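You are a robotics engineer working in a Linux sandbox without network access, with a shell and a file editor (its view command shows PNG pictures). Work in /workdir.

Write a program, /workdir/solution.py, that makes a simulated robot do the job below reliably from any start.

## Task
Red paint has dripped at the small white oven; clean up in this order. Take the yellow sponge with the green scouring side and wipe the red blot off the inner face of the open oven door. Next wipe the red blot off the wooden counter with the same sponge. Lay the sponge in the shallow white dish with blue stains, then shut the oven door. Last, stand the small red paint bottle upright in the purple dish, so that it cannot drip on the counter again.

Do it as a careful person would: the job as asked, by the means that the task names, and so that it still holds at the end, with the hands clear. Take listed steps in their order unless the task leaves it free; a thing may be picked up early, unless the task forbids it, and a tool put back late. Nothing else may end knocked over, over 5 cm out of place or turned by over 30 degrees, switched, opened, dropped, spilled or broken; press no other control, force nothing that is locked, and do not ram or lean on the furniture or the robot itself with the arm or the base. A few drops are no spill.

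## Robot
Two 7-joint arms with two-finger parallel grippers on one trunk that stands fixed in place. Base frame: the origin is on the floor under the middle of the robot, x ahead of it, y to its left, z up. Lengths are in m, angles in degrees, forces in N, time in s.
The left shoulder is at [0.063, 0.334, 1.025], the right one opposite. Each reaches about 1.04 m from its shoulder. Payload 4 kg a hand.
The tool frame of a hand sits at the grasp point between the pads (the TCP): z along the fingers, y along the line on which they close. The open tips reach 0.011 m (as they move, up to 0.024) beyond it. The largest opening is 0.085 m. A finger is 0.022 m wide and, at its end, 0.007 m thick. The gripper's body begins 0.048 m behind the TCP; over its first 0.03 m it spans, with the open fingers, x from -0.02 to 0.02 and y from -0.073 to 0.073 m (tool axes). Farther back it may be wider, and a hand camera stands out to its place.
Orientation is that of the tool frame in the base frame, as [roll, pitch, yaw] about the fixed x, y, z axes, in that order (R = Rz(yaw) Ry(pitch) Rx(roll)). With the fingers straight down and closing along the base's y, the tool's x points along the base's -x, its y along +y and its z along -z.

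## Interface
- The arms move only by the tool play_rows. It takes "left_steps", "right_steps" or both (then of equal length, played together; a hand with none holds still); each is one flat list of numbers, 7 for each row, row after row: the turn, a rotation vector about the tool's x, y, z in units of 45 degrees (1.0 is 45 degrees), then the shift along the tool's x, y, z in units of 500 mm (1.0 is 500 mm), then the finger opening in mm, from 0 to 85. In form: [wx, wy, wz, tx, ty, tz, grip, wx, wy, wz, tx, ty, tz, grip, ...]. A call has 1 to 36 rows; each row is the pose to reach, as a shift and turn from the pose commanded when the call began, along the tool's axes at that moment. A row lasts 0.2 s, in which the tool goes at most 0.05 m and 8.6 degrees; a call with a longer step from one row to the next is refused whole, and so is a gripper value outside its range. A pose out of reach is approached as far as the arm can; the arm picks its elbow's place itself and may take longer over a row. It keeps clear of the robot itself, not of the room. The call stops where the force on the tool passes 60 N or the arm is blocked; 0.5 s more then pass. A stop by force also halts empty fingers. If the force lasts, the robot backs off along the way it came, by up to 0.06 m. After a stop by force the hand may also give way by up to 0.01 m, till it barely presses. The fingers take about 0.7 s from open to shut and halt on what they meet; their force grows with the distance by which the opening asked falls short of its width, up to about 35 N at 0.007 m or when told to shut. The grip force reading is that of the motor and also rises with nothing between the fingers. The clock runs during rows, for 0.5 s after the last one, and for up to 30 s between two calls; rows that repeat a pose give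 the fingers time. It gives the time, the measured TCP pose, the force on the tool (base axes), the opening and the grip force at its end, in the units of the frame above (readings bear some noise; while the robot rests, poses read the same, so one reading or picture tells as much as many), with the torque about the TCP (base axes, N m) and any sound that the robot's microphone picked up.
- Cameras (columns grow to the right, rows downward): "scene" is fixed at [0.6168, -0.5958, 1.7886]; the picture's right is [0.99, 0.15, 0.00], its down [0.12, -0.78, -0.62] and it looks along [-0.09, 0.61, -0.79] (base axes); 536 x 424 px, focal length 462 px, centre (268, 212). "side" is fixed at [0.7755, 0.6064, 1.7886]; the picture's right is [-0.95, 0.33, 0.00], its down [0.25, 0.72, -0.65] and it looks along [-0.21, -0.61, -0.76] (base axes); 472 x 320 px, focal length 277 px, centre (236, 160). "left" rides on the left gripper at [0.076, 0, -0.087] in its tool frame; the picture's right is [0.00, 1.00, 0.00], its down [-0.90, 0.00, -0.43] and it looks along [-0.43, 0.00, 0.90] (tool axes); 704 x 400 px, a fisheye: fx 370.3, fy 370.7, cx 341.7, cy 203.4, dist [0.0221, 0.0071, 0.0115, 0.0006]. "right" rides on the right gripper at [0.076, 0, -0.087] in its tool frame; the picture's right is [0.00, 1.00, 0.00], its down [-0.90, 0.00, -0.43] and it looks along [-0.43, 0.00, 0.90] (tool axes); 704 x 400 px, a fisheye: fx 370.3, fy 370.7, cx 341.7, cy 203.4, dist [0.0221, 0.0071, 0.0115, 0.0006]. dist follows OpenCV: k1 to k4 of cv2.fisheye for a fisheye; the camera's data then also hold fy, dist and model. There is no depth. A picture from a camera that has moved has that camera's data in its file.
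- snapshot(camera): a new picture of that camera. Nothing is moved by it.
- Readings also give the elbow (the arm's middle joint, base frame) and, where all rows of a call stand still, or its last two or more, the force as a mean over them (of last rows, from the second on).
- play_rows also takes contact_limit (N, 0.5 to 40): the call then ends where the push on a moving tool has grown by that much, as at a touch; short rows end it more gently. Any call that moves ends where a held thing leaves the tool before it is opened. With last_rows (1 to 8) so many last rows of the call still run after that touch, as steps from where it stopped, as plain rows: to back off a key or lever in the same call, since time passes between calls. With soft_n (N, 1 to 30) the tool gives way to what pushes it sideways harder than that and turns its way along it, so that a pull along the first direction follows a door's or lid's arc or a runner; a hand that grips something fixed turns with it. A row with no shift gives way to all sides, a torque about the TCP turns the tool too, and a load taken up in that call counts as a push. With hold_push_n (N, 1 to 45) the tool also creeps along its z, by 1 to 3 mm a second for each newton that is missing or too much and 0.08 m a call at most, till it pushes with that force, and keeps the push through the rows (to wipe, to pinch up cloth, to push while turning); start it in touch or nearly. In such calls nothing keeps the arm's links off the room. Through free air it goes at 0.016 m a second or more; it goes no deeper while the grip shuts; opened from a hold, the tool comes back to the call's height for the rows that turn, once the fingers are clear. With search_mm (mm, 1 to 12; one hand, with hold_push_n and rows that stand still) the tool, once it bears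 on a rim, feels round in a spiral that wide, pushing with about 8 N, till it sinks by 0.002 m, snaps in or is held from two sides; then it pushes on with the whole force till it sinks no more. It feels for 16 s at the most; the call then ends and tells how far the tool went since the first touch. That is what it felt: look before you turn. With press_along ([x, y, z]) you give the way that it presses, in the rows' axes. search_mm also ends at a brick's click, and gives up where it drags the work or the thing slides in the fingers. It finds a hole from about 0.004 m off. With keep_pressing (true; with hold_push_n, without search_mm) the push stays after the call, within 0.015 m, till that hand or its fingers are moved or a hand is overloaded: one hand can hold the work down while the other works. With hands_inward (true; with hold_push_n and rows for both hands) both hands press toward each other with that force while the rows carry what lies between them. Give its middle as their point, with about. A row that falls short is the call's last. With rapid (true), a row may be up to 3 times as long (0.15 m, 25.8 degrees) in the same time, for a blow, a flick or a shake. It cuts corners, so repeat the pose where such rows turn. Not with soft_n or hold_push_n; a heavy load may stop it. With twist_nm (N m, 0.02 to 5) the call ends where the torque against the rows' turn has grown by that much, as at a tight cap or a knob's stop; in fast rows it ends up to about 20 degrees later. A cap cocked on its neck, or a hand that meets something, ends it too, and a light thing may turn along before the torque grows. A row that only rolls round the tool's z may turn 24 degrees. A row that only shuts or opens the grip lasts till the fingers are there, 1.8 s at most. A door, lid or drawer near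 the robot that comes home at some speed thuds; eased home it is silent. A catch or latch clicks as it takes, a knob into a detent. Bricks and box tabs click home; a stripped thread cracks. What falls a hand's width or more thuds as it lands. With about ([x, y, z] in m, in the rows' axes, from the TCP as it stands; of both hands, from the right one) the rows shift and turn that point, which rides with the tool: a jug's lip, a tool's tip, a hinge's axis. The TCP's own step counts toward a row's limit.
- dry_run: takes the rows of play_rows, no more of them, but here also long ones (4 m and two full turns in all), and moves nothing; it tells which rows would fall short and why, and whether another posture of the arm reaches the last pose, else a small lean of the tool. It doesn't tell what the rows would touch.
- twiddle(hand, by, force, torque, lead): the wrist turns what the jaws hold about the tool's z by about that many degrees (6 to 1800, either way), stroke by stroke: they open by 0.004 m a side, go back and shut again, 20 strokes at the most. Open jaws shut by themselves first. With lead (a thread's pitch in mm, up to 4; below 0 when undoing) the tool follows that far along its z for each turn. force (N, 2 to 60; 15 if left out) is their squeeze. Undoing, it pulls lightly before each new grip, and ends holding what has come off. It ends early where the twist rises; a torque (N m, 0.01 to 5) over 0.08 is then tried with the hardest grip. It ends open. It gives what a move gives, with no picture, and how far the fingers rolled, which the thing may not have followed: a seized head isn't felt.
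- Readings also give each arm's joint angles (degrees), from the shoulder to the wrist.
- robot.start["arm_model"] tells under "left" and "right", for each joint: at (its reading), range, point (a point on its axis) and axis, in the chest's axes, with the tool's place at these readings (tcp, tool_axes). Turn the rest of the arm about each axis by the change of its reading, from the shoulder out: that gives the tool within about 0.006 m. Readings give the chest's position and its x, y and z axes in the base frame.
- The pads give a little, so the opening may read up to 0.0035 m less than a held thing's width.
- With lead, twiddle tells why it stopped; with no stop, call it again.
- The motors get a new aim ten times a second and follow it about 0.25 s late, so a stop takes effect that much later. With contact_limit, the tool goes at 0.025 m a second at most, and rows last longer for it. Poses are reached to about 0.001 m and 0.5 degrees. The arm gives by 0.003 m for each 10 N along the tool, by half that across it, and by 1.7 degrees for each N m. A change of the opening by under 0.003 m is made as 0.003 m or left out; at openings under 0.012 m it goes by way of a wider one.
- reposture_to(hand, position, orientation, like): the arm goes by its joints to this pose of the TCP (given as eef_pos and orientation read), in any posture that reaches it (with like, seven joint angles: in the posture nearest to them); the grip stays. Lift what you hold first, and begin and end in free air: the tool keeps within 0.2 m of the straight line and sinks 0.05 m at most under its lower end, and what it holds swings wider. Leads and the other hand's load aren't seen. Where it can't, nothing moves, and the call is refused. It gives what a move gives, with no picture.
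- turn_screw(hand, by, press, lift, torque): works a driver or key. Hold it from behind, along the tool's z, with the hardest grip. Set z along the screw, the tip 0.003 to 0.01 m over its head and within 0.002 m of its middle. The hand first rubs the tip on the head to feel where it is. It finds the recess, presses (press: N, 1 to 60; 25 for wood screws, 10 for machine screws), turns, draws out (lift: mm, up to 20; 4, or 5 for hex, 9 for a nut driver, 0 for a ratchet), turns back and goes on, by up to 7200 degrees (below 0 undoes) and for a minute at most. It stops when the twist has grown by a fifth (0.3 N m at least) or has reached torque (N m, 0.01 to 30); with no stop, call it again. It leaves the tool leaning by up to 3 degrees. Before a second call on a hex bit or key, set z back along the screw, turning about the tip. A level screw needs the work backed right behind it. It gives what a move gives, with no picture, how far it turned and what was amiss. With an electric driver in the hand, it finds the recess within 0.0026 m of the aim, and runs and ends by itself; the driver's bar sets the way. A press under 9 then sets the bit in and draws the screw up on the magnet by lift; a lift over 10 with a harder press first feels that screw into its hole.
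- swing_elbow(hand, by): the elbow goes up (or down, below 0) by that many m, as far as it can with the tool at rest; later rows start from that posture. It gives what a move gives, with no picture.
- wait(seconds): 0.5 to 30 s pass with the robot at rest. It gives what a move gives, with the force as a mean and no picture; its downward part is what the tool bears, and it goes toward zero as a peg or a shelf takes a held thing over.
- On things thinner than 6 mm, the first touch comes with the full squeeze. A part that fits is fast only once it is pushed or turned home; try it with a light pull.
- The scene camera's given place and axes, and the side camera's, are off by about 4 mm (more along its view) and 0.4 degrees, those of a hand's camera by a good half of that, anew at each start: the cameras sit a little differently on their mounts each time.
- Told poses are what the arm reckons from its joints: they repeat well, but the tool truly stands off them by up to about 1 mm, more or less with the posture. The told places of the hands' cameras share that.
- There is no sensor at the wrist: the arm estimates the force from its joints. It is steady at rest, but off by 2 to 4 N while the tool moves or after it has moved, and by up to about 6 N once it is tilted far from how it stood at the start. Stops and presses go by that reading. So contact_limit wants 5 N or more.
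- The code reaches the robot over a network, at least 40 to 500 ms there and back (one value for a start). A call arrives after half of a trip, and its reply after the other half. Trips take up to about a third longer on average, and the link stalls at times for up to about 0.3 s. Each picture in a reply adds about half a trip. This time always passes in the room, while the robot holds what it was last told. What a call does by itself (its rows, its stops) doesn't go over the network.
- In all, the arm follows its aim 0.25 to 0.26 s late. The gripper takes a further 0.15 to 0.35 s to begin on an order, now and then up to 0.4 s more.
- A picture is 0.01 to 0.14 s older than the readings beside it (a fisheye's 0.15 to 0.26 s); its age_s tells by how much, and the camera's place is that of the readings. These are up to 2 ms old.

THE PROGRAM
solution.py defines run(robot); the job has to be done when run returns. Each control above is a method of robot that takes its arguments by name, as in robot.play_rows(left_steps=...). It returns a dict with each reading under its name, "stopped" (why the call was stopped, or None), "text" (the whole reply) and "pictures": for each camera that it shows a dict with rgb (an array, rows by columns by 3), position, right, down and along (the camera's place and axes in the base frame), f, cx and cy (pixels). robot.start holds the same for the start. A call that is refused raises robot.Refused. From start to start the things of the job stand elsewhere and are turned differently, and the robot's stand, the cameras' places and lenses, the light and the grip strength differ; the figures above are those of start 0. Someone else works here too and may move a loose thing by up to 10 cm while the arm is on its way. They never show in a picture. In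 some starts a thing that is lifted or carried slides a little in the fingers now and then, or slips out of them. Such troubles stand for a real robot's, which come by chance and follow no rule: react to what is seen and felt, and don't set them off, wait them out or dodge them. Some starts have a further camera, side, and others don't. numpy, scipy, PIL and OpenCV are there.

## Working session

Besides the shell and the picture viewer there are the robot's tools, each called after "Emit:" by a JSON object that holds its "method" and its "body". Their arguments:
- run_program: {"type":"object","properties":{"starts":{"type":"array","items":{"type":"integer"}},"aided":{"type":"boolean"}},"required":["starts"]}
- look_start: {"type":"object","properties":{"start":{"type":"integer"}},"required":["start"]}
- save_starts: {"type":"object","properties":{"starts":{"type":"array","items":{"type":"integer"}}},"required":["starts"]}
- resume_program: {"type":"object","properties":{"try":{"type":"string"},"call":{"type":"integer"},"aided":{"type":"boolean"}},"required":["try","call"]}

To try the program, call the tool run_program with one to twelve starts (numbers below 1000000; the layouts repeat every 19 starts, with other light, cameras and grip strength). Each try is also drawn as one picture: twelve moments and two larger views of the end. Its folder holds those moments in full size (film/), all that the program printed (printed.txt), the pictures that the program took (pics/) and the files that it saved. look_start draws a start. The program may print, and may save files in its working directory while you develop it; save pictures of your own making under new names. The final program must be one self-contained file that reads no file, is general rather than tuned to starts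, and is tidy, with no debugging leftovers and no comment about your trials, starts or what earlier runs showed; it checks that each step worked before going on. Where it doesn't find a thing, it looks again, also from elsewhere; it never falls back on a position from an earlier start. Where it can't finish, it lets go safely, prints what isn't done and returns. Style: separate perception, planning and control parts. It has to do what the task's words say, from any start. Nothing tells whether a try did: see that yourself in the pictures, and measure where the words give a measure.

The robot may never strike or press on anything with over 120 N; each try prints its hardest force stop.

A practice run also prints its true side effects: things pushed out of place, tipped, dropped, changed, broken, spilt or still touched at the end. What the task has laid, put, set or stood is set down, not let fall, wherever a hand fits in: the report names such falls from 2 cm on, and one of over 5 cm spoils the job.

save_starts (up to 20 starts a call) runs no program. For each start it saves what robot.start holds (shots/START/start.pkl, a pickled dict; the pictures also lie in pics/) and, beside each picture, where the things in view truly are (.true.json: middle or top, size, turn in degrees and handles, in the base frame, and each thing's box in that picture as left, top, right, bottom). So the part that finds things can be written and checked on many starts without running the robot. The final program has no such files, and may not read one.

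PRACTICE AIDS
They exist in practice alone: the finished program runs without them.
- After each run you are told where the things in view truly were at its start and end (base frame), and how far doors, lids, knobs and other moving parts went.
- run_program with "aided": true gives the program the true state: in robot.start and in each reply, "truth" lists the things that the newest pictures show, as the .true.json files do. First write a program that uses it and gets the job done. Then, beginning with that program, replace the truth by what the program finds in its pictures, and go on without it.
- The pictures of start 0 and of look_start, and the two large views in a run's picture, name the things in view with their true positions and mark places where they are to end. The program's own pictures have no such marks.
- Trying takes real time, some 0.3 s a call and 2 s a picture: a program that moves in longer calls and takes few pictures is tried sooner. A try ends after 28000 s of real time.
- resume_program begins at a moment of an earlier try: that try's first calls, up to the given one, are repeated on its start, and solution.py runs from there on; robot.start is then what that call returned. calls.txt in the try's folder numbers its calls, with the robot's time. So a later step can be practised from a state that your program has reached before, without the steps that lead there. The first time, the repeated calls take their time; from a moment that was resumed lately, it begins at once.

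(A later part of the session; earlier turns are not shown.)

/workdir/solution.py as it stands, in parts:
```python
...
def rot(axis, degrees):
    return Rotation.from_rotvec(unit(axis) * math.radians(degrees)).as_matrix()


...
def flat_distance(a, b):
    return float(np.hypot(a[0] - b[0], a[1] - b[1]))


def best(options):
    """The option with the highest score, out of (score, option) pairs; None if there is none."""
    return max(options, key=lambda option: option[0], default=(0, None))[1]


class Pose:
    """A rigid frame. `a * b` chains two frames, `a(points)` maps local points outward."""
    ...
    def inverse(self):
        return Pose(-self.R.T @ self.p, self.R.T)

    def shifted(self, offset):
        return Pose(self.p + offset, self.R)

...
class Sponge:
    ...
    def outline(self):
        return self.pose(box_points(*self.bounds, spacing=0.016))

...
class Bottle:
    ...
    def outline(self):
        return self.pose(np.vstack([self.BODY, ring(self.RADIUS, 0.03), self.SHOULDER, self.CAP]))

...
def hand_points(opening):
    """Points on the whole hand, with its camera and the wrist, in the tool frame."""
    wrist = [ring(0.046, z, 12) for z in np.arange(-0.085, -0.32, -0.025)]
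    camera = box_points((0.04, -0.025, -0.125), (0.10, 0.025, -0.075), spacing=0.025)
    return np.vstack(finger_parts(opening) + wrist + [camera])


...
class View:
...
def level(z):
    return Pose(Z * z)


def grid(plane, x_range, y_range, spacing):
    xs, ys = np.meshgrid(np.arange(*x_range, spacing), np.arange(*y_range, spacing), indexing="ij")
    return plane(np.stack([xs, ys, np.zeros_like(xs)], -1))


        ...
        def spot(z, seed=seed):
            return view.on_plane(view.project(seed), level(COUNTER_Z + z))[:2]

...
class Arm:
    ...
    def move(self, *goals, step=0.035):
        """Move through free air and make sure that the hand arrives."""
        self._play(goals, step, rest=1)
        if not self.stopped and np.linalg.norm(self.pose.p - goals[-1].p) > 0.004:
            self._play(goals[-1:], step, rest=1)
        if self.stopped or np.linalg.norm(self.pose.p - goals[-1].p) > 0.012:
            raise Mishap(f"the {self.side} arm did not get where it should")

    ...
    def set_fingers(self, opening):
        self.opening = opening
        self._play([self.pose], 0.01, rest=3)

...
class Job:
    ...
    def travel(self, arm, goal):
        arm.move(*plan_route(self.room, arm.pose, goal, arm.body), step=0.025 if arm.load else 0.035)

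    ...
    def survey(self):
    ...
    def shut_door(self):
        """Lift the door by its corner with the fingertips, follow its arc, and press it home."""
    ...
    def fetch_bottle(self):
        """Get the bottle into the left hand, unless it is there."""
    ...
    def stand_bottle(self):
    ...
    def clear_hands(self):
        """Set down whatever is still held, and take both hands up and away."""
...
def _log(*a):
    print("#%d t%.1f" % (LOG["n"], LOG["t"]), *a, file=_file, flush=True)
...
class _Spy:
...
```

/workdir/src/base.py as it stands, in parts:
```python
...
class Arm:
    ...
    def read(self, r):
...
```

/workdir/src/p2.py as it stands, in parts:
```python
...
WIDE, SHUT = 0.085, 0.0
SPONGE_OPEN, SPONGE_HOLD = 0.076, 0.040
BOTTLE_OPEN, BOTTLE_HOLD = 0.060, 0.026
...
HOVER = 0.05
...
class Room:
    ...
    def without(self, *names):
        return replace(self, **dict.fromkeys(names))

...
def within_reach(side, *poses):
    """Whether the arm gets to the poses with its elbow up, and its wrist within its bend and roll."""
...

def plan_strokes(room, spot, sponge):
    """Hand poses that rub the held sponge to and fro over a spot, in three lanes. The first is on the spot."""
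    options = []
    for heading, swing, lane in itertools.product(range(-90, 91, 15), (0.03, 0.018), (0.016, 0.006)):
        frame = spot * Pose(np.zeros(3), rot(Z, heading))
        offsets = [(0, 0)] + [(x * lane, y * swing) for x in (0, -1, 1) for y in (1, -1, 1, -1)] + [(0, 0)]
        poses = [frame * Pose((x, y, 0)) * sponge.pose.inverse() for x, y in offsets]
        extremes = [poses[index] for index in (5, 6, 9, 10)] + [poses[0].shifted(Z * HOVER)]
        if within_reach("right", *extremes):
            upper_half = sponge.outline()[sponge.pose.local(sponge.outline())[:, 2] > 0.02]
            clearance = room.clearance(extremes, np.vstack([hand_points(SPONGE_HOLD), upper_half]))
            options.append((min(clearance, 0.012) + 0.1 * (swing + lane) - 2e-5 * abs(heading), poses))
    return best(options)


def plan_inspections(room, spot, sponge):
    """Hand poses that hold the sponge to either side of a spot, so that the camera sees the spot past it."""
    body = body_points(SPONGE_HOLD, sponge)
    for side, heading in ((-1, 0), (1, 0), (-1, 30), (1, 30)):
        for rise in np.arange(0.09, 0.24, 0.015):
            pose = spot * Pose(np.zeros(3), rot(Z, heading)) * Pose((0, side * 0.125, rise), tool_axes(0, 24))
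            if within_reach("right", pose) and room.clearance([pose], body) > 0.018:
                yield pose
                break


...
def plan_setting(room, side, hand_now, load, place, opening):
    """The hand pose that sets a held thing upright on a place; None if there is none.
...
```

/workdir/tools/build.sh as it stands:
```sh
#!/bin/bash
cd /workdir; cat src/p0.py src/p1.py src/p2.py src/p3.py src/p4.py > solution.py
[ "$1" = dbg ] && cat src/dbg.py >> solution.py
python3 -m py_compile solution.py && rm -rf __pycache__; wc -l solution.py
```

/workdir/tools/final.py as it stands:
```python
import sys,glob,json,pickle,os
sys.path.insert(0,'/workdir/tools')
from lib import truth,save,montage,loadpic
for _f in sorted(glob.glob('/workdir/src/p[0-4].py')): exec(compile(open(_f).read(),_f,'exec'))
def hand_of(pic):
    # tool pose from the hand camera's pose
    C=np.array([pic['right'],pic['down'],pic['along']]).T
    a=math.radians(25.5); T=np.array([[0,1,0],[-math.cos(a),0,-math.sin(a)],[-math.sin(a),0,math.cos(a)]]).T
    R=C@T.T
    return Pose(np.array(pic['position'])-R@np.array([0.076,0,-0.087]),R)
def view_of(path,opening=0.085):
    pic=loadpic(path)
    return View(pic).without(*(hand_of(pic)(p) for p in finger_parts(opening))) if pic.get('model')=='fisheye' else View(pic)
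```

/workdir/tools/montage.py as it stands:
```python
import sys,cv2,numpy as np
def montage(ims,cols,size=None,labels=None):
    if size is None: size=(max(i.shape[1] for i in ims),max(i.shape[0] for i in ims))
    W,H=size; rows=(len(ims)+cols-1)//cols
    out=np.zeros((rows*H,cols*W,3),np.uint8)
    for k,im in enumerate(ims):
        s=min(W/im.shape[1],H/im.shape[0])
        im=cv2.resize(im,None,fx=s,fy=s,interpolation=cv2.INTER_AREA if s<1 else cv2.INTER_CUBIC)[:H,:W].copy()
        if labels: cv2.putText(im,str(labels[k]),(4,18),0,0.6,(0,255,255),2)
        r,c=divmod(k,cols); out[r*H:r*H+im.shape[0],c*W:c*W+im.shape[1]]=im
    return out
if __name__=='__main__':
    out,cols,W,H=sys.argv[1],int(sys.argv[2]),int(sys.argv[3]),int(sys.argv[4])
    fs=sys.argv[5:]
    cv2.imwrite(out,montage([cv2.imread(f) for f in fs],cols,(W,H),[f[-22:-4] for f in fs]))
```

View /workdir/view/a.png

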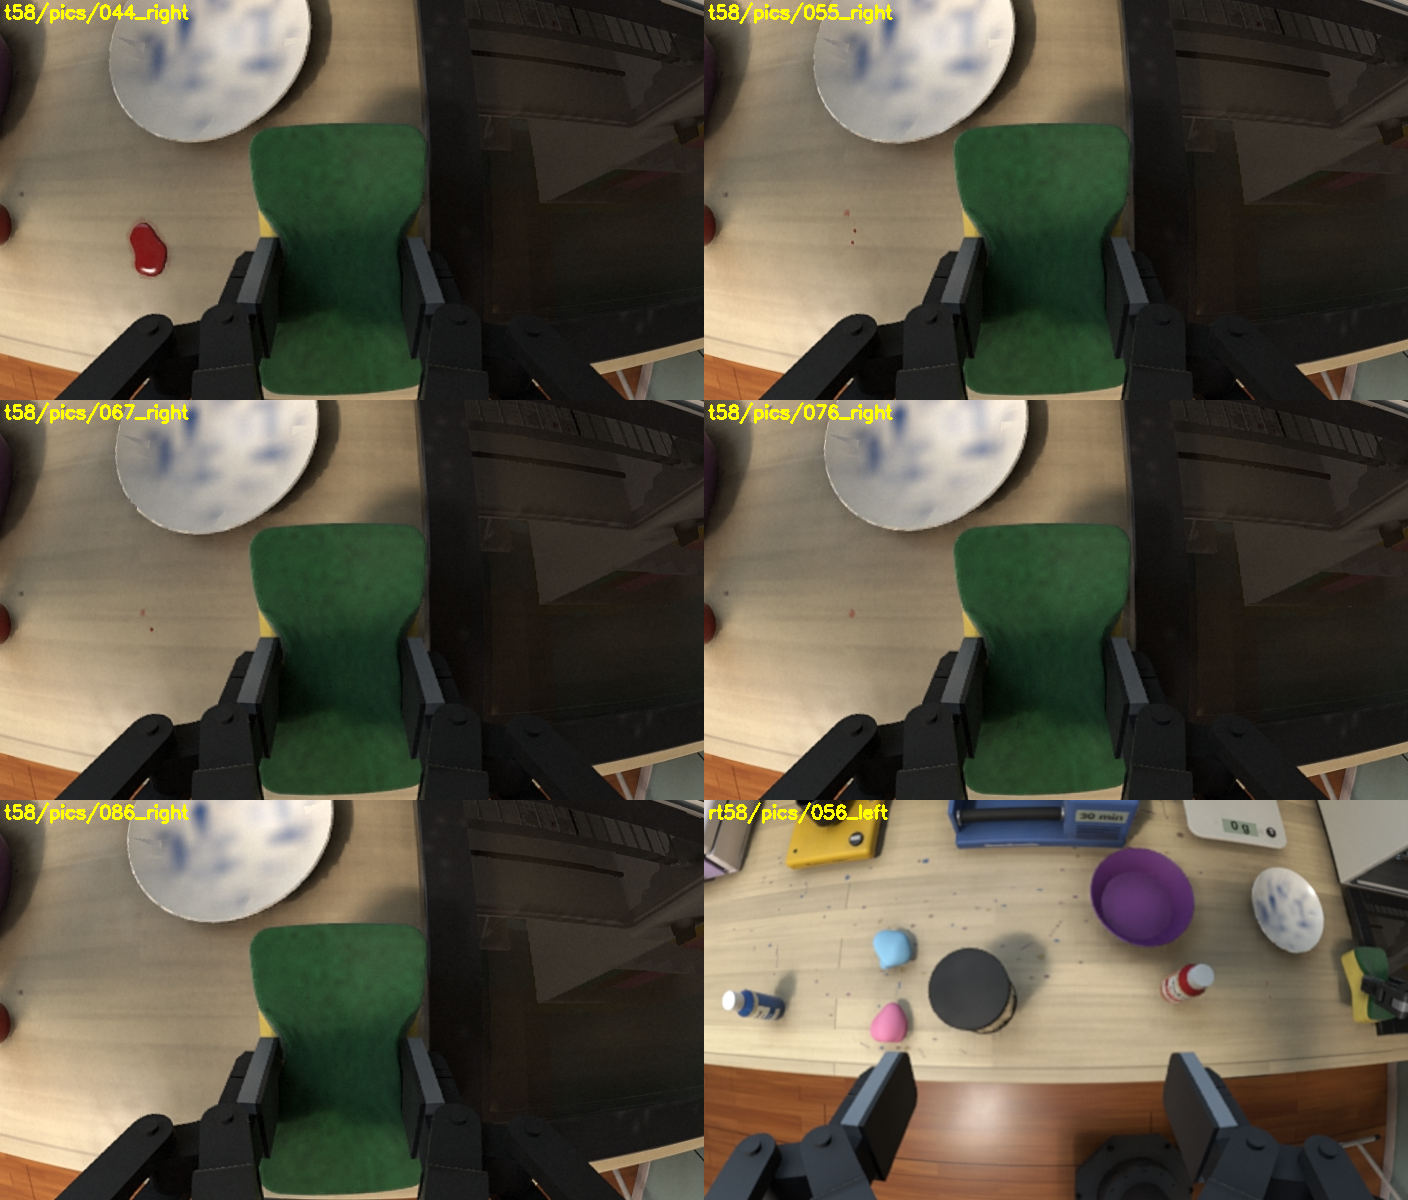

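```bash
cd /workdir && python3 - <<'E'
import re
s=open('src/p2.py').read()
old=s[s.index("def plan_strokes"):s.index("def plan_inspections")]
new='''def plan_strokes(room, spot, sponge):
    """Hand poses that rub the held sponge to and fro over a spot, in three lanes. The first is on the spot."""
    options, loose_things = [], room.without("door")
    for heading, swing, lane, back in itertools.product(range(-90, 91, 15), (0.03, 0.018), (0.016, 0.006), (0, 0.015)):
        frame = spot * Pose(np.zeros(3), rot(Z, heading))
        offsets = [(0, 0)] + [(x * lane, y * swing) for x in (0, -1, 1) for y in (1, -1, 1, -1)] + [(0, 0)]
        poses = [frame * Pose((x - back, y, 0)) * sponge.pose.inverse() for x, y in offsets]
        extremes = [poses[index] for index in (5, 6, 9, 10)] + [poses[0].shifted(Z * HOVER)]
        if within_reach("right", *extremes):
            clearance = min(room.clearance(extremes, hand_points(SPONGE_HOLD)),
                            loose_things.clearance(extremes, sponge.outline()) + 0.004)
            options.append((min(clearance, 0.012) + 0.1 * (swing + lane - back) - 2e-5 * abs(heading), poses))
    return best(options)


'''
s=s.replace(old,new)
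open('src/p2.py','w').write(s)
E
cat > src/x3.py <<'E'

def run(robot):
    robot = _Spy(robot)
    job = Job(robot); arm = job.left; room = job.room
    job.survey()
    job.shut_door()
    seed = int(abs(room.bottle.pose.p[0] * 1e5)) % 360
    def tr():
        t = [t for t in robot.snapshot(camera="scene")["truth"] if "paint bottle" in t["name"] and t["centre"][1] < 0.6]
        return [{k: v for k, v in u.items() if k in ("centre", "tilt", "top_z")} for u in t]
    home = room.bottle.pose.p.copy()
    for k in range(3):
        d = seed + 120 * k
        try:
            job.fetch_bottle()
            places = grid(level(0.9), (0.60, 0.70), (0.0, 0.3), 0.02).reshape(-1, 3)
            way = rot(Z, d) @ X
            place = max(places, key=lambda p: min(room.clearance([Pose(p + way * s) for s in (-0.045, 0, 0.045)], [Z * 0.02]), 0.05) - 0.05 * flat_distance(p, home)) - way * 0.045
            hand = plan_setting(room, "left", arm.pose, arm.load, place, BOTTLE_OPEN)
            job.travel(arm, hand.shifted(Z * 0.02))
            T = Pose(place, rot(np.cross(Z, way), 28)) * Pose(-place)
            tipped = (T * hand).shifted(Z * 0.010)
            _log("EXP tip", d % 360, "clear", room.clearance([tipped], hand_points(BOTTLE_OPEN)))
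            arm.move(tipped, step=0.01)
            arm.load = None
            arm.set_fingers(WIDE)
            arm.move(arm.pose * Pose(-Z * 0.1), step=0.02)
            _log("EXP lying", tr())
            job.stand_bottle()
            _log("EXP ok", tr())
            print("ok", d % 360)
        except (Unfinished, Mishap, robot.Refused) as e:
            _log("EXP failed", e, tr())
            print("failed", d % 360, e)
            break
    job.clear_hands()
E
tools/build.sh dbg; cat src/x3.py >> solution.py; cat tools/t6.py | head -60
```

```text
1520 solution.py
from final import *
from multiprocessing import Pool
def one(d):
    s=int(d.split('start')[1]); T=truth(s%19); fs=[f for f in sorted(glob.glob(d+'/pics/*.png')) if not os.path.basename(f).startswith('000')]
    try: L=view_of([f for f in fs if 'left' in f][0]); R=view_of([f for f in fs if 'right' in f][0])
    except IndexError: return ''
    if abs(R.position[2]-1.344)>0.02: return ''
    mm=lambda a,b:'None' if a is None else '(%.0f,%.0f)'%tuple((np.array(a[:2])-b[:2])*1000)
    dc=T['clay oven door']; door=find_door(R); out=[os.path.basename(d),'door',mm(door and door.hinge.p,[dc['pivot'][0],dc['centre'][1]]),door and round(bearing(door.hinge.R[:,0]),1)]
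    for v in (R,L):
        for h,n in ((0.02,'mixing dish'),(0.036,'bead sorting dish')):
            x=find_dish(v,h); out+=[mm(x and x.centre,T[n]['centre']),'%.2f'%DBG['dish']]
    c=find_clutter(L,door); b=find_bottle(L,door); room=Room(door,c,find_dish(R,0.02),find_dish(L,0.036)); g=plan_bottle_grasp(room,b)
    out+=['bottle',g and round(g.clearance,3)]
    sp=find_sponge(R,door); g=plan_sponge_grasp(room,sp)
    if not g:
        import time; t=time.process_time(); room.bottle=b; j=Job.__new__(Job); j.room=room; dr=plan_drag(room,sp,[j.see_counter_blot(R)])
        out+=['drag',dr and ((sp.pose.local(dr[0](Z*0.024))[:2]*1000).round().tolist(),(dr[1][:2]*1000).round().tolist(),round(math.degrees(math.asin(-dr[0].R[1,2])))),round(bearing(sp.pose.R[:,0])),'%.1fs'%(time.process_time()-t)]
    return ' '.join(map(str,out))
with Pool(4) as P:
    for r in P.map(one,sorted(glob.glob('/workdir/runs/01[12]_*'))): print(r)
```

Emit:
{"method": "run_program", "body": {"starts": [1,2,3,8], "aided": true}}

```text
start 1: the program ran to its end; ended at 282 s after 131 calls; force stops 0; side effects: none; picture: runs/016_start1/film.png
truly, at the start (base frame, m): sponge middle [0.581, -0.093, 0.916]; mixing dish middle [0.74, -0.011, 0.91], turned -179.0 degrees; clay oven door middle [0.667, -0.311, 0.938], turned to 82.7 degrees (shut 0.0, open 88.0); separated paint bottle middle [0.624, 0.177, 0.949], turned -125.0 degrees; bead sorting dish middle [0.735, 0.217, 0.918], turned 89.0 degrees
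truly, at the end (base frame, m): sponge middle [0.581, -0.093, 0.916]; mixing dish middle [0.74, -0.011, 0.91], turned -179.0 degrees; clay oven door middle [0.787, -0.311, 1.043], turned to -0.0 degrees (shut 0.0, open 88.0); separated paint bottle middle [0.734, 0.217, 0.953], turned -24.0 degrees; bead sorting dish middle [0.735, 0.217, 0.918], turned 89.0 degrees; sealed bead barrel middle [0.61, 0.41, 0.95], turned 0.0 degrees; lump of clay middle [0.579, 0.528, 0.914]; bead tumbler start key middle [0.85, 0.27, 1.012], slid to -0.0 (shut 0.0, open 0.003); lump of clay middle [0.672, 0.527, 0.916]; clay star middle [0.924, -0.324, 1.169], turned 40.0 degrees; bead tumbler front roller middle [0.846, 0.38, 0.94], turned to 0.0 degrees (shut 0.0, open 360.0); clay star middle [0.925, -0.373, 1.169], turned 0.0 degrees; bead tumbler middle [0.88, 0.343, 0.955], turned -90.0 degrees; clay oven temperature dial middle [0.773, -0.532, 1.092], turned to 0.0 degrees (shut 0.0, open 270.0); baking tile middle [0.95, -0.35, 1.163], turned 0.0 degrees
truly, parts that move: clay oven door turns from 0 (shut) to 88 (open) degrees: 82.7 at the start, -0 to 82.7 on the way, -0 at the end; bead tumbler start key slides from 0 (shut) to 3 (open) mm: -0 at the start, -0 to -0 on the way, -0 at the end; bead tumbler front roller turns from 0 (shut) to 360 (open) degrees: 0 at the start, 0 to 0 on the way, 0 at the end; clay oven temperature dial turns from 0 (shut) to 270 (open) degrees: 0 at the start, 0 to 0 on the way, 0 at the end; clay scale tare button slides from 0 (shut) to 2 (open) mm: -0 at the start, -0 to -0 on the way, -0 at the end; bead tumbler rear roller turns from 0 (shut) to 360 (open) degrees: 0 at the start, 0 to 0 on the way, 0 at the end; paint shaker start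 key slides from 0 (shut) to 3 (open) mm: -0 at the start, -0 to -0 on the way, -0 at the end
Starting over: the purple dish is out of reach with this grip.
ok 1
ok 121
ok 241

start 2: the program ran to its end; ended at 322 s after 161 calls; force stops 0; side effects: settled paint tipped; picture: runs/016_start2/film.png
truly, at the start (base frame, m): sponge middle [0.616, -0.045, 0.916]; mixing dish middle [0.77, 0.0, 0.91], turned 0.0 degrees; clay oven door middle [0.667, -0.261, 0.938], turned to 82.7 degrees (shut 0.0, open 88.0); separated paint bottle middle [0.626, 0.368, 0.949], turned -14.0 degrees; bead sorting dish middle [0.714, 0.22, 0.918], turned 108.0 degrees
truly, at the end (base frame, m): sponge middle [0.616, -0.045, 0.916]; mixing dish middle [0.77, 0.0, 0.91], turned 0.0 degrees; clay oven door middle [0.787, -0.261, 1.043], turned to -0.0 degrees (shut 0.0, open 88.0); separated paint bottle middle [0.597, 0.312, 0.917], turned 37.0 degrees; bead sorting dish middle [0.714, 0.22, 0.918], turned 108.0 degrees; sealed bead barrel middle [0.61, 0.46, 0.95], turned 0.0 degrees; bead tumbler start key middle [0.85, 0.32, 1.012], slid to -0.0 (shut 0.0, open 0.003); lump of clay middle [0.579, 0.578, 0.914]; clay star middle [0.924, -0.274, 1.169], turned 40.0 degrees; clay oven temperature dial middle [0.773, -0.482, 1.092], turned to -0.0 degrees (shut 0.0, open 270.0); lump of clay middle [0.672, 0.577, 0.916]; clay star middle [0.925, -0.323, 1.169], turned 0.0 degrees; bead tumbler front roller middle [0.846, 0.43, 0.94], turned to 0.0 degrees (shut 0.0, open 360.0); baking tile middle [0.95, -0.3, 1.163], turned 0.0 degrees; bead tumbler middle [0.88, 0.393, 0.955], turned -90.0 degrees; clay oven timer dial middle [0.773, -0.482,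 0.994], turned to -0.0 degrees (shut 0.0, open 270.0)
truly, parts that move: clay oven door turns from 0 (shut) to 88 (open) degrees: 82.7 at the start, -0 to 82.7 on the way, -0 at the end; bead tumbler start key slides from 0 (shut) to 3 (open) mm: -0 at the start, -0 to -0 on the way, -0 at the end; bead tumbler front roller turns from 0 (shut) to 360 (open) degrees: 0 at the start, 0 to 0 on the way, 0 at the end; clay oven temperature dial turns from 0 (shut) to 270 (open) degrees: -0 at the start, -0 to -0 on the way, -0 at the end; clay oven timer dial turns from 0 (shut) to 270 (open) degrees: -0 at the start, -0 to -0 on the way, -0 at the end; clay scale tare button slides from 0 (shut) to 2 (open) mm: -0 at the start, -0 to -0 on the way, -0 at the end; bead tumbler rear roller turns from 0 (shut) to 360 (open) degrees: 0 at the start, 0 to 0 on the way, 0 at the end; paint shaker start key slides from 0 (shut) to 3 (open) mm: -0 at the start, -0 to -0 on the way, -0 at the end
ok 192
Starting over: the purple dish is out of reach with this grip.
ok 312
Starting over: the purple dish is out of reach with this grip.
failed 72 the paint bottle cannot be gripped

start 3: the program ran to its end; ended at 252 s after 132 calls; force stops 0; side effects: none; picture: runs/016_start3/film.png
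truly, at the start (base frame, m): sponge middle [0.588, -0.041, 0.916]; mixing dish middle [0.77, 0.0, 0.91], turned 0.0 degrees; clay oven door middle [0.667, -0.261, 0.938], turned to 82.7 degrees (shut 0.0, open 88.0); separated paint bottle middle [0.733, 0.481, 0.949], turned -60.0 degrees; bead sorting dish middle [0.744, 0.188, 0.918], turned 95.0 degrees
truly, at the end (base frame, m): sponge middle [0.588, -0.041, 0.916]; mixing dish middle [0.77, 0.0, 0.91], turned 0.0 degrees; clay oven door middle [0.787, -0.261, 1.043], turned to -0.0 degrees (shut 0.0, open 88.0); separated paint bottle middle [0.745, 0.189, 0.953], turned -54.0 degrees; bead sorting dish middle [0.744, 0.188, 0.918], turned 95.0 degrees; sealed bead barrel middle [0.61, 0.46, 0.95], turned 0.0 degrees; bead tumbler start key middle [0.85, 0.32, 1.012], slid to -0.0 (shut 0.0, open 0.003); lump of clay middle [0.579, 0.578, 0.914]; clay star middle [0.924, -0.274, 1.169], turned 40.0 degrees; clay oven temperature dial middle [0.773, -0.482, 1.092], turned to -0.0 degrees (shut 0.0, open 270.0); lump of clay middle [0.672, 0.577, 0.916]; clay star middle [0.925, -0.323, 1.169], turned 0.0 degrees; bead tumbler front roller middle [0.846, 0.43, 0.94], turned to 0.0 degrees (shut 0.0, open 360.0); baking tile middle [0.95, -0.3, 1.163], turned 0.0 degrees; bead tumbler middle [0.88, 0.393, 0.955], turned -90.0 degrees; clay oven timer dial middle [0.773, -0.482, 0.994], turned to -0.0 degrees (shut 0.0, open 270.0)
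truly, parts that move: clay oven door turns from 0 (shut) to 88 (open) degrees: 82.7 at the start, -0 to 82.7 on the way, -0 at the end; bead tumbler start key slides from 0 (shut) to 3 (open) mm: -0 at the start, -0 to -0 on the way, -0 at the end; bead tumbler front roller turns from 0 (shut) to 360 (open) degrees: 0 at the start, 0 to 0 on the way, 0 at the end; clay oven temperature dial turns from 0 (shut) to 270 (open) degrees: -0 at the start, -0 to -0 on the way, -0 at the end; clay oven timer dial turns from 0 (shut) to 270 (open) degrees: -0 at the start, -0 to -0 on the way, -0 at the end; clay scale tare button slides from 0 (shut) to 2 (open) mm: -0 at the start, -0 to -0 on the way, -0 at the end; gift bows drawer slides from 0 (shut) to 350 (open) mm: 0 at the start, 0 to 0 on the way, 0 at the end; paint shaker start key slides from 0 (shut) to 3 (open) mm: -0 at the start, -0 to -0 on the way, -0 at the end
ok 140
ok 260
Starting over: the purple dish is out of reach with this grip.
ok 20

start 8: the program ran to its end; ended at 133 s after 69 calls; force stops 0; side effects: settled paint tipped; separated paint bottle was let fall 3 cm into its place; picture: runs/016_start8/film.png
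truly, at the start (base frame, m): sponge middle [0.564, -0.165, 0.916]; mixing dish middle [0.77, -0.1, 0.91], turned 0.0 degrees; clay oven door middle [0.667, -0.361, 0.938], turned to 82.7 degrees (shut 0.0, open 88.0); separated paint bottle middle [0.527, 0.232, 0.949], turned -172.0 degrees; bead sorting dish middle [0.694, 0.106, 0.918], turned -178.0 degrees
truly, at the end (base frame, m): sponge middle [0.592, -0.142, 0.916]; mixing dish middle [0.77, -0.1, 0.91], turned 0.0 degrees; clay oven door middle [0.787, -0.361, 1.043], turned to -0.0 degrees (shut 0.0, open 88.0); separated paint bottle middle [0.616, 0.272, 0.918], turned 91.0 degrees; bead sorting dish middle [0.694, 0.106, 0.918], turned -178.0 degrees; sealed bead barrel middle [0.61, 0.36, 0.95], turned 0.0 degrees; lump of clay middle [0.579, 0.478, 0.914]; lump of clay middle [0.672, 0.477, 0.916]; bead tumbler start key middle [0.85, 0.22, 1.012], slid to -0.0 (shut 0.0, open 0.003); bead tumbler front roller middle [0.846, 0.33, 0.94], turned to 0.0 degrees (shut 0.0, open 360.0); clay star middle [0.924, -0.374, 1.169], turned 40.0 degrees; separated paint bottle middle [0.6, 0.67, 0.949], turned -90.0 degrees
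truly, parts that move: clay oven door turns from 0 (shut) to 88 (open) degrees: 82.7 at the start, -0 to 82.7 on the way, -0 at the end; bead tumbler start key slides from 0 (shut) to 3 (open) mm: -0 at the start, -0 to -0 on the way, -0 at the end; bead tumbler front roller turns from 0 (shut) to 360 (open) degrees: 0 at the start, 0 to 0 on the way, 0 at the end; clay scale tare button slides from 0 (shut) to 2 (open) mm: -0 at the start, -0 to -0 on the way, -0 at the end; clay oven temperature dial turns from 0 (shut) to 270 (open) degrees: -0 at the start, -0 to -0 on the way, -0 at the end; bead tumbler rear roller turns from 0 (shut) to 360 (open) degrees: 0 at the start, 0 to 0 on the way, 0 at the end; paint shaker start key slides from 0 (shut) to 3 (open) mm: -0 at the start, -0 to -0 on the way, -0 at the end
ok 251
failed 11 the paint bottle cannot be gripped
```

```bash
cd /workdir && for s in 2 8; do echo == $s; grep -v "   [lr] play\|refit_held\|still_there" runs/016_start$s/log.txt | cut -c1-170 | tail -n +9; done
```

```text
== 2
#4 t17.3 find_blot Blot([0.616, 0.084, 0.9] 0.017) cpu 0.2
#12 t41.4 find_door None cpu 1.1
#14 t45.3 find_bottle Bottle([0.627, 0.37, 0.9] yaw 0 up [0.0, 0.0, 1.0]) cpu 0.3
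#14 t45.3 plan_bottle_grasp Grasp(Pose([0.624, 0.366, 0.969] h50 l30) slide 0.000 clear 0.020) cpu 0.1
#16 t48.8 find_bottle Bottle([0.625, 0.37, 0.9] yaw 0 up [0.0, 0.0, 1.0]) cpu 0.2
#21 t56.7 HELD bottle true-believed(tool mm) [1.0, 1.0, 1.0] {'centre': [0.626, 0.369, 0.969], 'tilt': 0}
#21 t56.7 plan_setting Pose([0.641, 0.126, 0.968] h50 l30) cpu 0.0
#22 t60.6 EXP tip 192 clear 0.07012675178647991
#26 t66.2 MOVED separated paint bottle [0.626, 0.369, 0.969] {'centre': [0.591, 0.097, 0.917], 'tilt': 90}
#26 t66.2 EXP lying [{'centre': [0.591, 0.097, 0.917], 'tilt': 90}]
#28 t69.8 find_bottle Bottle([0.634, 0.125, 0.918] yaw -150 up [-0.87, -0.5, 0.0]) cpu 0.3
#30 t71.9 find_bottle Bottle([0.633, 0.124, 0.918] yaw -150 up [-0.87, -0.5, 0.0]) cpu 0.1
#30 t71.9 plan_bottle_grasp Grasp(Pose([0.586, 0.097, 0.927] h30 l45) slide 0.000 clear 0.025) cpu 0.0
#32 t74.4 find_bottle Bottle([0.631, 0.124, 0.918] yaw -150 up [-0.87, -0.5, 0.0]) cpu 0.2
#37 t82.3 HELD bottle true-believed(tool mm) [-0.0, 2.0, 0.0] {'centre': [0.589, 0.098, 0.937], 'tilt': 90}
#37 t82.3 plan_setting Pose([0.713, 0.212, 0.958] h250 l45) cpu 0.0
#39 t88.4 HELD bottle true-believed(tool mm) [1.0, 0.0, 1.0] {'centre': [0.717, 0.221, 1.006], 'tilt': 1}
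#39 t88.4 plan_setting Pose([0.713, 0.212, 0.958] h250 l45) cpu 0.0
#45 t101.2 MOVED separated paint bottle [0.717, 0.221, 1.006] {'centre': [0.717, 0.221, 0.953], 'tilt': 0}
#45 t101.2 find_bottle Bottle([0.718, 0.223, 0.904] yaw 0 up [0.0, 0.0, 1.0]) cpu 0.1
#47 t101.2 EXP ok [{'centre': [0.717, 0.221, 0.953], 'tilt': 0}]
#49 t103.3 find_bottle Bottle([0.718, 0.224, 0.904] yaw 0 up [0.0, 0.0, 1.0]) cpu 0.1
#49 t103.3 plan_bottle_grasp Grasp(Pose([0.713, 0.224, 0.973] h-10 l30) slide 0.000 clear 0.044) cpu 0.1
#51 t105.3 find_bottle Bottle([0.718, 0.223, 0.904] yaw 0 up [0.0, 0.0, 1.0]) cpu 0.2
#56 t113.0 HELD bottle true-believed(tool mm) [-1.0, 1.0, -1.0] {'centre': [0.717, 0.222, 0.973], 'tilt': 0}
#56 t113.0 plan_setting Pose([0.564, 0.214, 0.967] h-10 l30) cpu 0.0
#57 t116.1 EXP tip 312 clear 0.053828208593723906
#61 t121.7 MOVED separated paint bottle [0.717, 0.222, 0.973] {'centre': [0.611, 0.177, 0.917], 'tilt': 90}
#61 t121.7 EXP lying [{'centre': [0.611, 0.177, 0.917], 'tilt': 90}]
#63 t124.5 find_bottle Bottle([0.583, 0.219, 0.918] yaw -52 up [0.62, -0.78, 0.0]) cpu 0.2
#65 t126.6 find_bottle Bottle([0.582, 0.218, 0.918] yaw -53 up [0.61, -0.79, 0.0]) cpu 0.2
#65 t126.6 plan_bottle_grasp Grasp(Pose([0.606, 0.187, 0.93] h-53 l25) slide 0.000 clear 0.005) cpu 0.0
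#67 t129.8 find_bottle Bottle([0.583, 0.216, 0.918] yaw -52 up [0.62, -0.79, 0.0]) cpu 0.2
#72 t137.7 HELD bottle true-believed(tool mm) [-2.0, 0.0, 0.0] {'centre': [0.613, 0.179, 0.937], 'tilt': 90}
#72 t137.7 plan_setting None cpu 0.0
#72 t137.7 plan_aside Pose([0.602, 0.123, 0.931] h218 l25) cpu 0.2
#80 t154.9 MOVED separated paint bottle [0.613, 0.179, 0.937] {'centre': [0.596, 0.117, 0.917], 'tilt': 90}
#80 t154.9 find_bottle Bottle([0.634, 0.151, 0.918] yaw -141 up [-0.78, -0.63, 0.0]) cpu 0.1
#80 t154.9 plan_bottle_grasp Grasp(Pose([0.591, 0.116, 0.927] h39 l45) slide 0.000 clear 0.035) cpu 0.0
#82 t157.6 find_bottle Bottle([0.632, 0.15, 0.918] yaw -140 up [-0.77, -0.64, 0.0]) cpu 0.2
#87 t165.2 HELD bottle true-believed(tool mm) [-0.0, 1.0, 1.0] {'centre': [0.595, 0.119, 0.937], 'tilt': 90}
#87 t165.2 plan_setting Pose([0.713, 0.212, 0.958] h250 l45) cpu 0.0
#89 t171.6 HELD bottle true-believed(tool mm) [2.0, -1.0, 0.0] {'centre': [0.717, 0.219, 1.004], 'tilt': 0}
#89 t171.6 plan_setting Pose([0.713, 0.212, 0.958] h250 l45) cpu 0.0
#95 t184.1 MOVED separated paint bottle [0.717, 0.219, 1.004] {'centre': [0.718, 0.221, 0.953], 'tilt': 0}
#95 t184.1 find_bottle Bottle([0.719, 0.224, 0.904] yaw 0 up [0.0, 0.0, 1.0]) cpu 0.1
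#97 t184.1 EXP ok [{'centre': [0.718, 0.221, 0.953], 'tilt': 0}]
#99 t186.2 find_bottle Bottle([0.719, 0.223, 0.904] yaw 0 up [0.0, 0.0, 1.0]) cpu 0.1
#99 t186.2 plan_bottle_grasp Grasp(Pose([0.714, 0.224, 0.973] h-10 l30) slide 0.000 clear 0.044) cpu 0.1
#101 t188.2 find_bottle Bottle([0.719, 0.222, 0.904] yaw 0 up [0.0, 0.0, 1.0]) cpu 0.2
#106 t196.4 HELD bottle true-believed(tool mm) [-1.0, 2.0, -0.0] {'centre': [0.718, 0.221, 0.973], 'tilt': 0}
#106 t196.4 plan_setting Pose([0.581, 0.237, 0.968] h-10 l30) cpu 0.0
#107 t199.4 EXP tip 72 clear 0.05610604234132492
#111 t205.2 MOVED separated paint bottle [0.718, 0.221, 0.973] {'centre': [0.606, 0.282, 0.918], 'tilt': 90}
#111 t205.2 EXP lying [{'centre': [0.606, 0.282, 0.918], 'tilt': 90}]
#113 t208.1 find_bottle Bottle([0.59, 0.241, 0.918] yaw 67 up [0.39, 0.92, 0.0]) cpu 0.4
#115 t210.2 find_bottle Bottle([0.589, 0.241, 0.918] yaw 68 up [0.38, 0.92, 0.0]) cpu 0.3
#115 t210.2 plan_bottle_grasp Grasp(Pose([0.607, 0.283, 0.932] h68 l0) slide 0.000 clear 0.016) cpu 0.0
#117 t214.0 find_bottle Bottle([0.587, 0.24, 0.918] yaw 68 up [0.38, 0.92, 0.0]) cpu 0.1
#122 t221.8 HELD bottle true-believed(tool mm) [-4.0, 1.0, -0.0] {'centre': [0.605, 0.282, 0.938], 'tilt': 90}
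#122 t221.8 plan_setting None cpu 0.0
#122 t221.8 plan_aside Pose([0.598, 0.313, 0.931] h128 l0) cpu 0.2
#128 t236.3 MOVED separated paint bottle [0.605, 0.282, 0.938] {'centre': [0.597, 0.312, 0.917], 'tilt': 90}
#128 t236.3 find_bottle Bottle([0.627, 0.277, 0.918] yaw 128 up [-0.62, 0.79, 0.0]) cpu 0.3
#128 t236.3 plan_bottle_grasp Grasp(Pose([0.595, 0.317, 0.93] h128 l25) slide 0.000 clear 0.009) cpu 0.0
#130 t241.7 find_bottle None cpu 0.1
#132 t246.8 find_bottle Bottle([0.626, 0.277, 0.918] yaw 127 up [-0.6, 0.8, 0.0]) cpu 0.3
#132 t246.8 plan_bottle_grasp Grasp(Pose([0.595, 0.317, 0.93] h127 l25) slide 0.000 clear 0.009) cpu 0.0
#134 t252.1 find_bottle None cpu 0.1
#136 t257.3 find_bottle Bottle([0.626, 0.276, 0.918] yaw 127 up [-0.6, 0.8, 0.0]) cpu 0.3
#136 t257.3 plan_bottle_grasp Grasp(Pose([0.596, 0.317, 0.93] h127 l25) slide 0.000 clear 0.009) cpu 0.0
#138 t262.6 find_bottle None cpu 0.1
#140 t267.8 find_bottle Bottle([0.627, 0.276, 0.918] yaw 128 up [-0.61, 0.79, 0.0]) cpu 0.3
#140 t267.8 plan_bottle_grasp Grasp(Pose([0.596, 0.317, 0.93] h128 l25) slide 0.000 clear 0.009) cpu 0.0
#142 t273.1 find_bottle None cpu 0.1
#144 t278.3 find_bottle Bottle([0.627, 0.277, 0.918] yaw 128 up [-0.62, 0.79, 0.0]) cpu 0.3
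#144 t278.3 plan_bottle_grasp Grasp(Pose([0.595, 0.317, 0.93] h128 l25) slide 0.000 clear 0.009) cpu 0.0
#146 t283.6 find_bottle None cpu 0.1
#148 t288.8 find_bottle Bottle([0.626, 0.277, 0.918] yaw 128 up [-0.61, 0.79, 0.0]) cpu 0.3
#148 t288.8 plan_bottle_grasp Grasp(Pose([0.595, 0.317, 0.93] h128 l25) slide 0.000 clear 0.009) cpu 0.0
#150 t294.1 find_bottle None cpu 0.1
#152 t299.2 find_bottle Bottle([0.627, 0.277, 0.918] yaw 128 up [-0.61, 0.79, 0.0]) cpu 0.3
#152 t299.2 plan_bottle_grasp Grasp(Pose([0.596, 0.317, 0.93] h128 l25) slide 0.000 clear 0.009) cpu 0.0
#154 t304.5 find_bottle None cpu 0.1
#156 t309.7 find_bottle Bottle([0.626, 0.276, 0.918] yaw 126 up [-0.59, 0.81, 0.0]) cpu 0.3
#156 t309.7 plan_bottle_grasp Grasp(Pose([0.596, 0.317, 0.93] h126 l25) slide 0.000 clear 0.009) cpu 0.0
#158 t315.1 find_bottle None cpu 0.1
#159 t315.1 EXP failed the paint bottle cannot be gripped [{'centre': [0.597, 0.312, 0.917], 'tilt': 90}]
== 8
#4 t17.4 find_blot Blot([0.612, -0.018, 0.9] 0.017) cpu 0.2
#12 t41.4 MOVED sponge [0.564, -0.165, 0.916] {'centre': [0.592, -0.142, 0.916], 'top_z': 0.932}
#12 t41.4 find_door None cpu 1.1
#14 t45.8 find_bottle Bottle([0.529, 0.233, 0.9] yaw 0 up [0.0, 0.0, 1.0]) cpu 0.3
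#14 t45.8 plan_bottle_grasp Grasp(Pose([0.524, 0.234, 0.969] h-10 l30) slide 0.000 clear 0.058) cpu 0.1
#16 t48.1 find_bottle Bottle([0.528, 0.233, 0.9] yaw 0 up [0.0, 0.0, 1.0]) cpu 0.3
#21 t56.9 HELD bottle true-believed(tool mm) [-1.0, 0.0, -0.0] {'centre': [0.527, 0.233, 0.968], 'tilt': 0}
#21 t56.9 plan_setting Pose([0.611, 0.259, 0.968] h40 l30) cpu 0.0
#22 t59.9 EXP tip 251 clear 0.03742562911725105
#26 t65.6 MOVED separated paint bottle [0.527, 0.233, 0.968] {'centre': [0.581, 0.235, 0.918], 'tilt': 90}
#26 t65.6 EXP lying [{'centre': [0.581, 0.235, 0.918], 'tilt': 90}]
#28 t69.2 find_bottle Bottle([0.599, 0.28, 0.918] yaw -112 up [-0.37, -0.93, 0.0]) cpu 0.3
#30 t71.6 find_bottle Bottle([0.6, 0.282, 0.918] yaw -112 up [-0.37, -0.93, 0.0]) cpu 0.3
#30 t71.6 plan_bottle_grasp Grasp(Pose([0.579, 0.231, 0.927] h68 l45) slide 0.000 clear 0.027) cpu 0.0
#32 t75.5 find_bottle Bottle([0.6, 0.28, 0.918] yaw -112 up [-0.38, -0.92, 0.0]) cpu 0.1
#37 t83.5 HELD bottle true-believed(tool mm) [0.0, -0.0, 0.0] {'centre': [0.58, 0.235, 0.937], 'tilt': 90}
#37 t83.5 plan_setting Pose([0.696, 0.12, 0.958] h80 l45) cpu 0.0
#39 t88.1 HELD bottle true-believed(tool mm) [-1.0, 0.0, -0.0] {'centre': [0.695, 0.11, 1.006], 'tilt': 1}
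#39 t88.1 plan_setting Pose([0.696, 0.12, 0.958] h80 l45) cpu 0.0
#45 t100.7 MOVED separated paint bottle [0.695, 0.11, 1.006] {'centre': [0.694, 0.11, 0.953], 'tilt': 0}
#45 t100.7 find_bottle Bottle([0.695, 0.111, 0.904] yaw 0 up [0.0, 0.0, 1.0]) cpu 0.1
#47 t100.7 EXP ok [{'centre': [0.694, 0.11, 0.953], 'tilt': 0}]
#49 t103.0 find_bottle Bottle([0.695, 0.111, 0.904] yaw 0 up [0.0, 0.0, 1.0]) cpu 0.1
#49 t103.0 plan_bottle_grasp Grasp(Pose([0.69, 0.112, 0.973] h-10 l30) slide 0.000 clear 0.048) cpu 0.1
#51 t105.2 find_bottle Bottle([0.695, 0.111, 0.904] yaw 0 up [0.0, 0.0, 1.0]) cpu 0.2
#56 t113.0 HELD bottle true-believed(tool mm) [-1.0, -0.0, -0.0] {'centre': [0.694, 0.112, 0.973], 'tilt': 0}
#56 t113.0 plan_setting Pose([0.552, 0.232, 0.968] h-10 l30) cpu 0.0
#57 t116.7 EXP tip 11 clear 0.006298186024452977
#61 t122.5 MOVED separated paint bottle [0.694, 0.112, 0.973] {'centre': [0.616, 0.272, 0.918], 'tilt': 90}
#61 t122.5 EXP lying [{'centre': [0.616, 0.272, 0.918], 'tilt': 90}]
#63 t125.4 find_bottle None cpu 0.3
#64 t125.4 find_bottle Bottle([0.57, 0.274, 0.918] yaw 5 up [1.0, 0.09, 0.0]) cpu 0.3
#66 t128.1 find_bottle Bottle([0.568, 0.273, 0.918] yaw 1 up [1.0, 0.02, 0.0]) cpu 0.3
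#66 t128.1 plan_bottle_grasp None cpu 0.0
#67 t128.1 EXP failed the paint bottle cannot be gripped [{'centre': [0.616, 0.272, 0.918], 'tilt': 90}]
```

View /workdir/runs/016_start2/film.png

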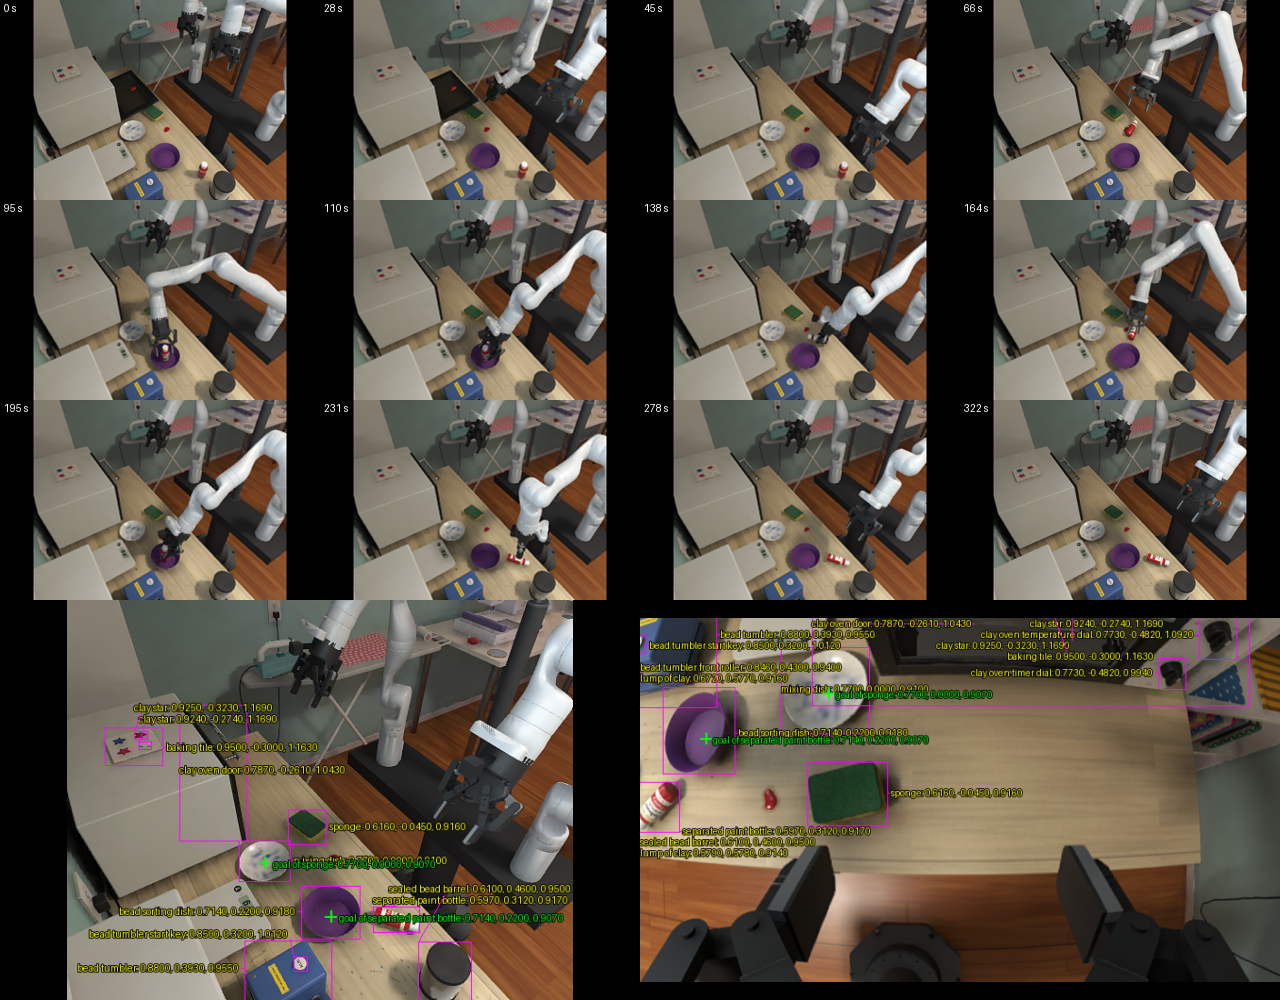

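```bash
cd /workdir && ls runs/016_start2/pics/*left.png | tail -8; f=($(ls runs/016_start2/pics/*left.png | tail -2)); g=($(ls runs/016_start8/pics/*left.png | tail -2)); python3 tools/montage.py view/a.png 2 704 400 ${f[@]} ${g[@]}; for s in 1 3; do grep "EXP\|plan_bottle_grasp\|plan_aside\|SLID\|None" runs/016_start$s/log.txt | cut -c1-150; done
```

```text
runs/016_start2/pics/175_left.png
runs/016_start2/pics/177_left.png
runs/016_start2/pics/179_left.png
runs/016_start2/pics/182_left.png
runs/016_start2/pics/184_left.png
runs/016_start2/pics/186_left.png
runs/016_start2/pics/189_left.png
runs/016_start2/pics/191_left.png
#12 t45.0 find_door None cpu 1.1
#14 t50.1 plan_bottle_grasp Grasp(Pose([0.622, 0.177, 0.969] h-10 l30) slide 0.000 clear 0.033) cpu 0.1
#22 t65.4 EXP tip 1 clear 0.07896003229236927
#26 t72.0 EXP lying [{'centre': [0.616, 0.142, 0.918], 'tilt': 90}]
#28 t75.4 find_bottle None cpu 0.3
#29 t75.4 plan_bottle_grasp Grasp(Pose([0.613, 0.145, 0.932] h-3 l0) slide 0.000 clear 0.044) cpu 0.0
#36 t89.4 plan_setting None cpu 0.0
#36 t89.4 plan_aside Pose([0.613, 0.115, 0.932] h206 l0) cpu 0.2
#42 t108.9 plan_bottle_grasp Grasp(Pose([0.608, 0.111, 0.927] h26 l45) slide 0.000 clear 0.069) cpu 0.0
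#59 t142.0 EXP ok [{'centre': [0.734, 0.217, 0.953], 'tilt': 0}]
#61 t145.8 plan_bottle_grasp Grasp(Pose([0.732, 0.217, 0.973] h-10 l30) slide 0.000 clear 0.048) cpu 0.1
#69 t161.7 EXP tip 121 clear 0.02828772380038583
#73 t168.4 EXP lying [{'centre': [0.61, 0.182, 0.918], 'tilt': 90}]
#77 t175.0 plan_bottle_grasp Grasp(Pose([0.607, 0.185, 0.927] h-43 l45) slide 0.000 clear 0.024) cpu 0.0
#94 t208.7 EXP ok [{'centre': [0.734, 0.219, 0.953], 'tilt': 0}]
#96 t212.4 plan_bottle_grasp Grasp(Pose([0.732, 0.219, 0.973] h-10 l30) slide 0.000 clear 0.048) cpu 0.1
#104 t228.2 EXP tip 241 clear 0.0583092426852478
#108 t234.7 EXP lying [{'centre': [0.551, 0.23, 0.918], 'tilt': 90}]
#112 t241.1 plan_bottle_grasp Grasp(Pose([0.549, 0.224, 0.927] h55 l45) slide 0.000 clear 0.078) cpu 0.0
#129 t275.4 EXP ok [{'centre': [0.734, 0.217, 0.953], 'tilt': 0}]
#12 t42.8 find_door None cpu 1.2
#14 t47.3 plan_bottle_grasp Grasp(Pose([0.73, 0.483, 0.969] h-10 l20) slide 0.000 clear 0.022) cpu 0.1
#22 t61.5 EXP tip 140 clear 0.060802281917958216
#26 t68.1 EXP lying [{'centre': [0.591, 0.281, 0.917], 'tilt': 90}]
#30 t74.2 plan_bottle_grasp Grasp(Pose([0.586, 0.288, 0.927] h-34 l45) slide 0.000 clear 0.042) cpu 0.0
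#47 t103.8 EXP ok [{'centre': [0.746, 0.19, 0.953], 'tilt': 0}]
#49 t106.2 plan_bottle_grasp Grasp(Pose([0.742, 0.192, 0.973] h-10 l30) slide 0.000 clear 0.048) cpu 0.1
#57 t119.7 EXP tip 260 clear 0.051919717111516404
#61 t125.4 EXP lying [{'centre': [0.599, 0.295, 0.918], 'tilt': 90}]
#65 t130.5 plan_bottle_grasp Grasp(Pose([0.596, 0.291, 0.927] h69 l45) slide 0.000 clear 0.046) cpu 0.0
#82 t160.9 EXP ok [{'centre': [0.745, 0.19, 0.953], 'tilt': 0}]
#84 t163.3 plan_bottle_grasp Grasp(Pose([0.741, 0.192, 0.973] h-10 l30) slide 0.000 clear 0.048) cpu 0.1
#92 t176.5 EXP tip 20 clear 0.049006477423594375
#96 t182.4 EXP lying [{'centre': [0.67, 0.285, 0.917], 'tilt': 90}]
#98 t185.3 plan_bottle_grasp Grasp(Pose([0.662, 0.284, 0.93] h21 l25) slide 0.000 clear 0.016) cpu 0.0
#105 t196.2 plan_setting None cpu 0.0
#105 t196.2 plan_aside Pose([0.615, 0.298, 0.931] h231 l25) cpu 0.2
#113 t216.1 plan_bottle_grasp Grasp(Pose([0.605, 0.286, 0.927] h50 l45) slide 0.000 clear 0.054) cpu 0.0
#130 t246.3 EXP ok [{'centre': [0.745, 0.189, 0.953], 'tilt': 0}]
```

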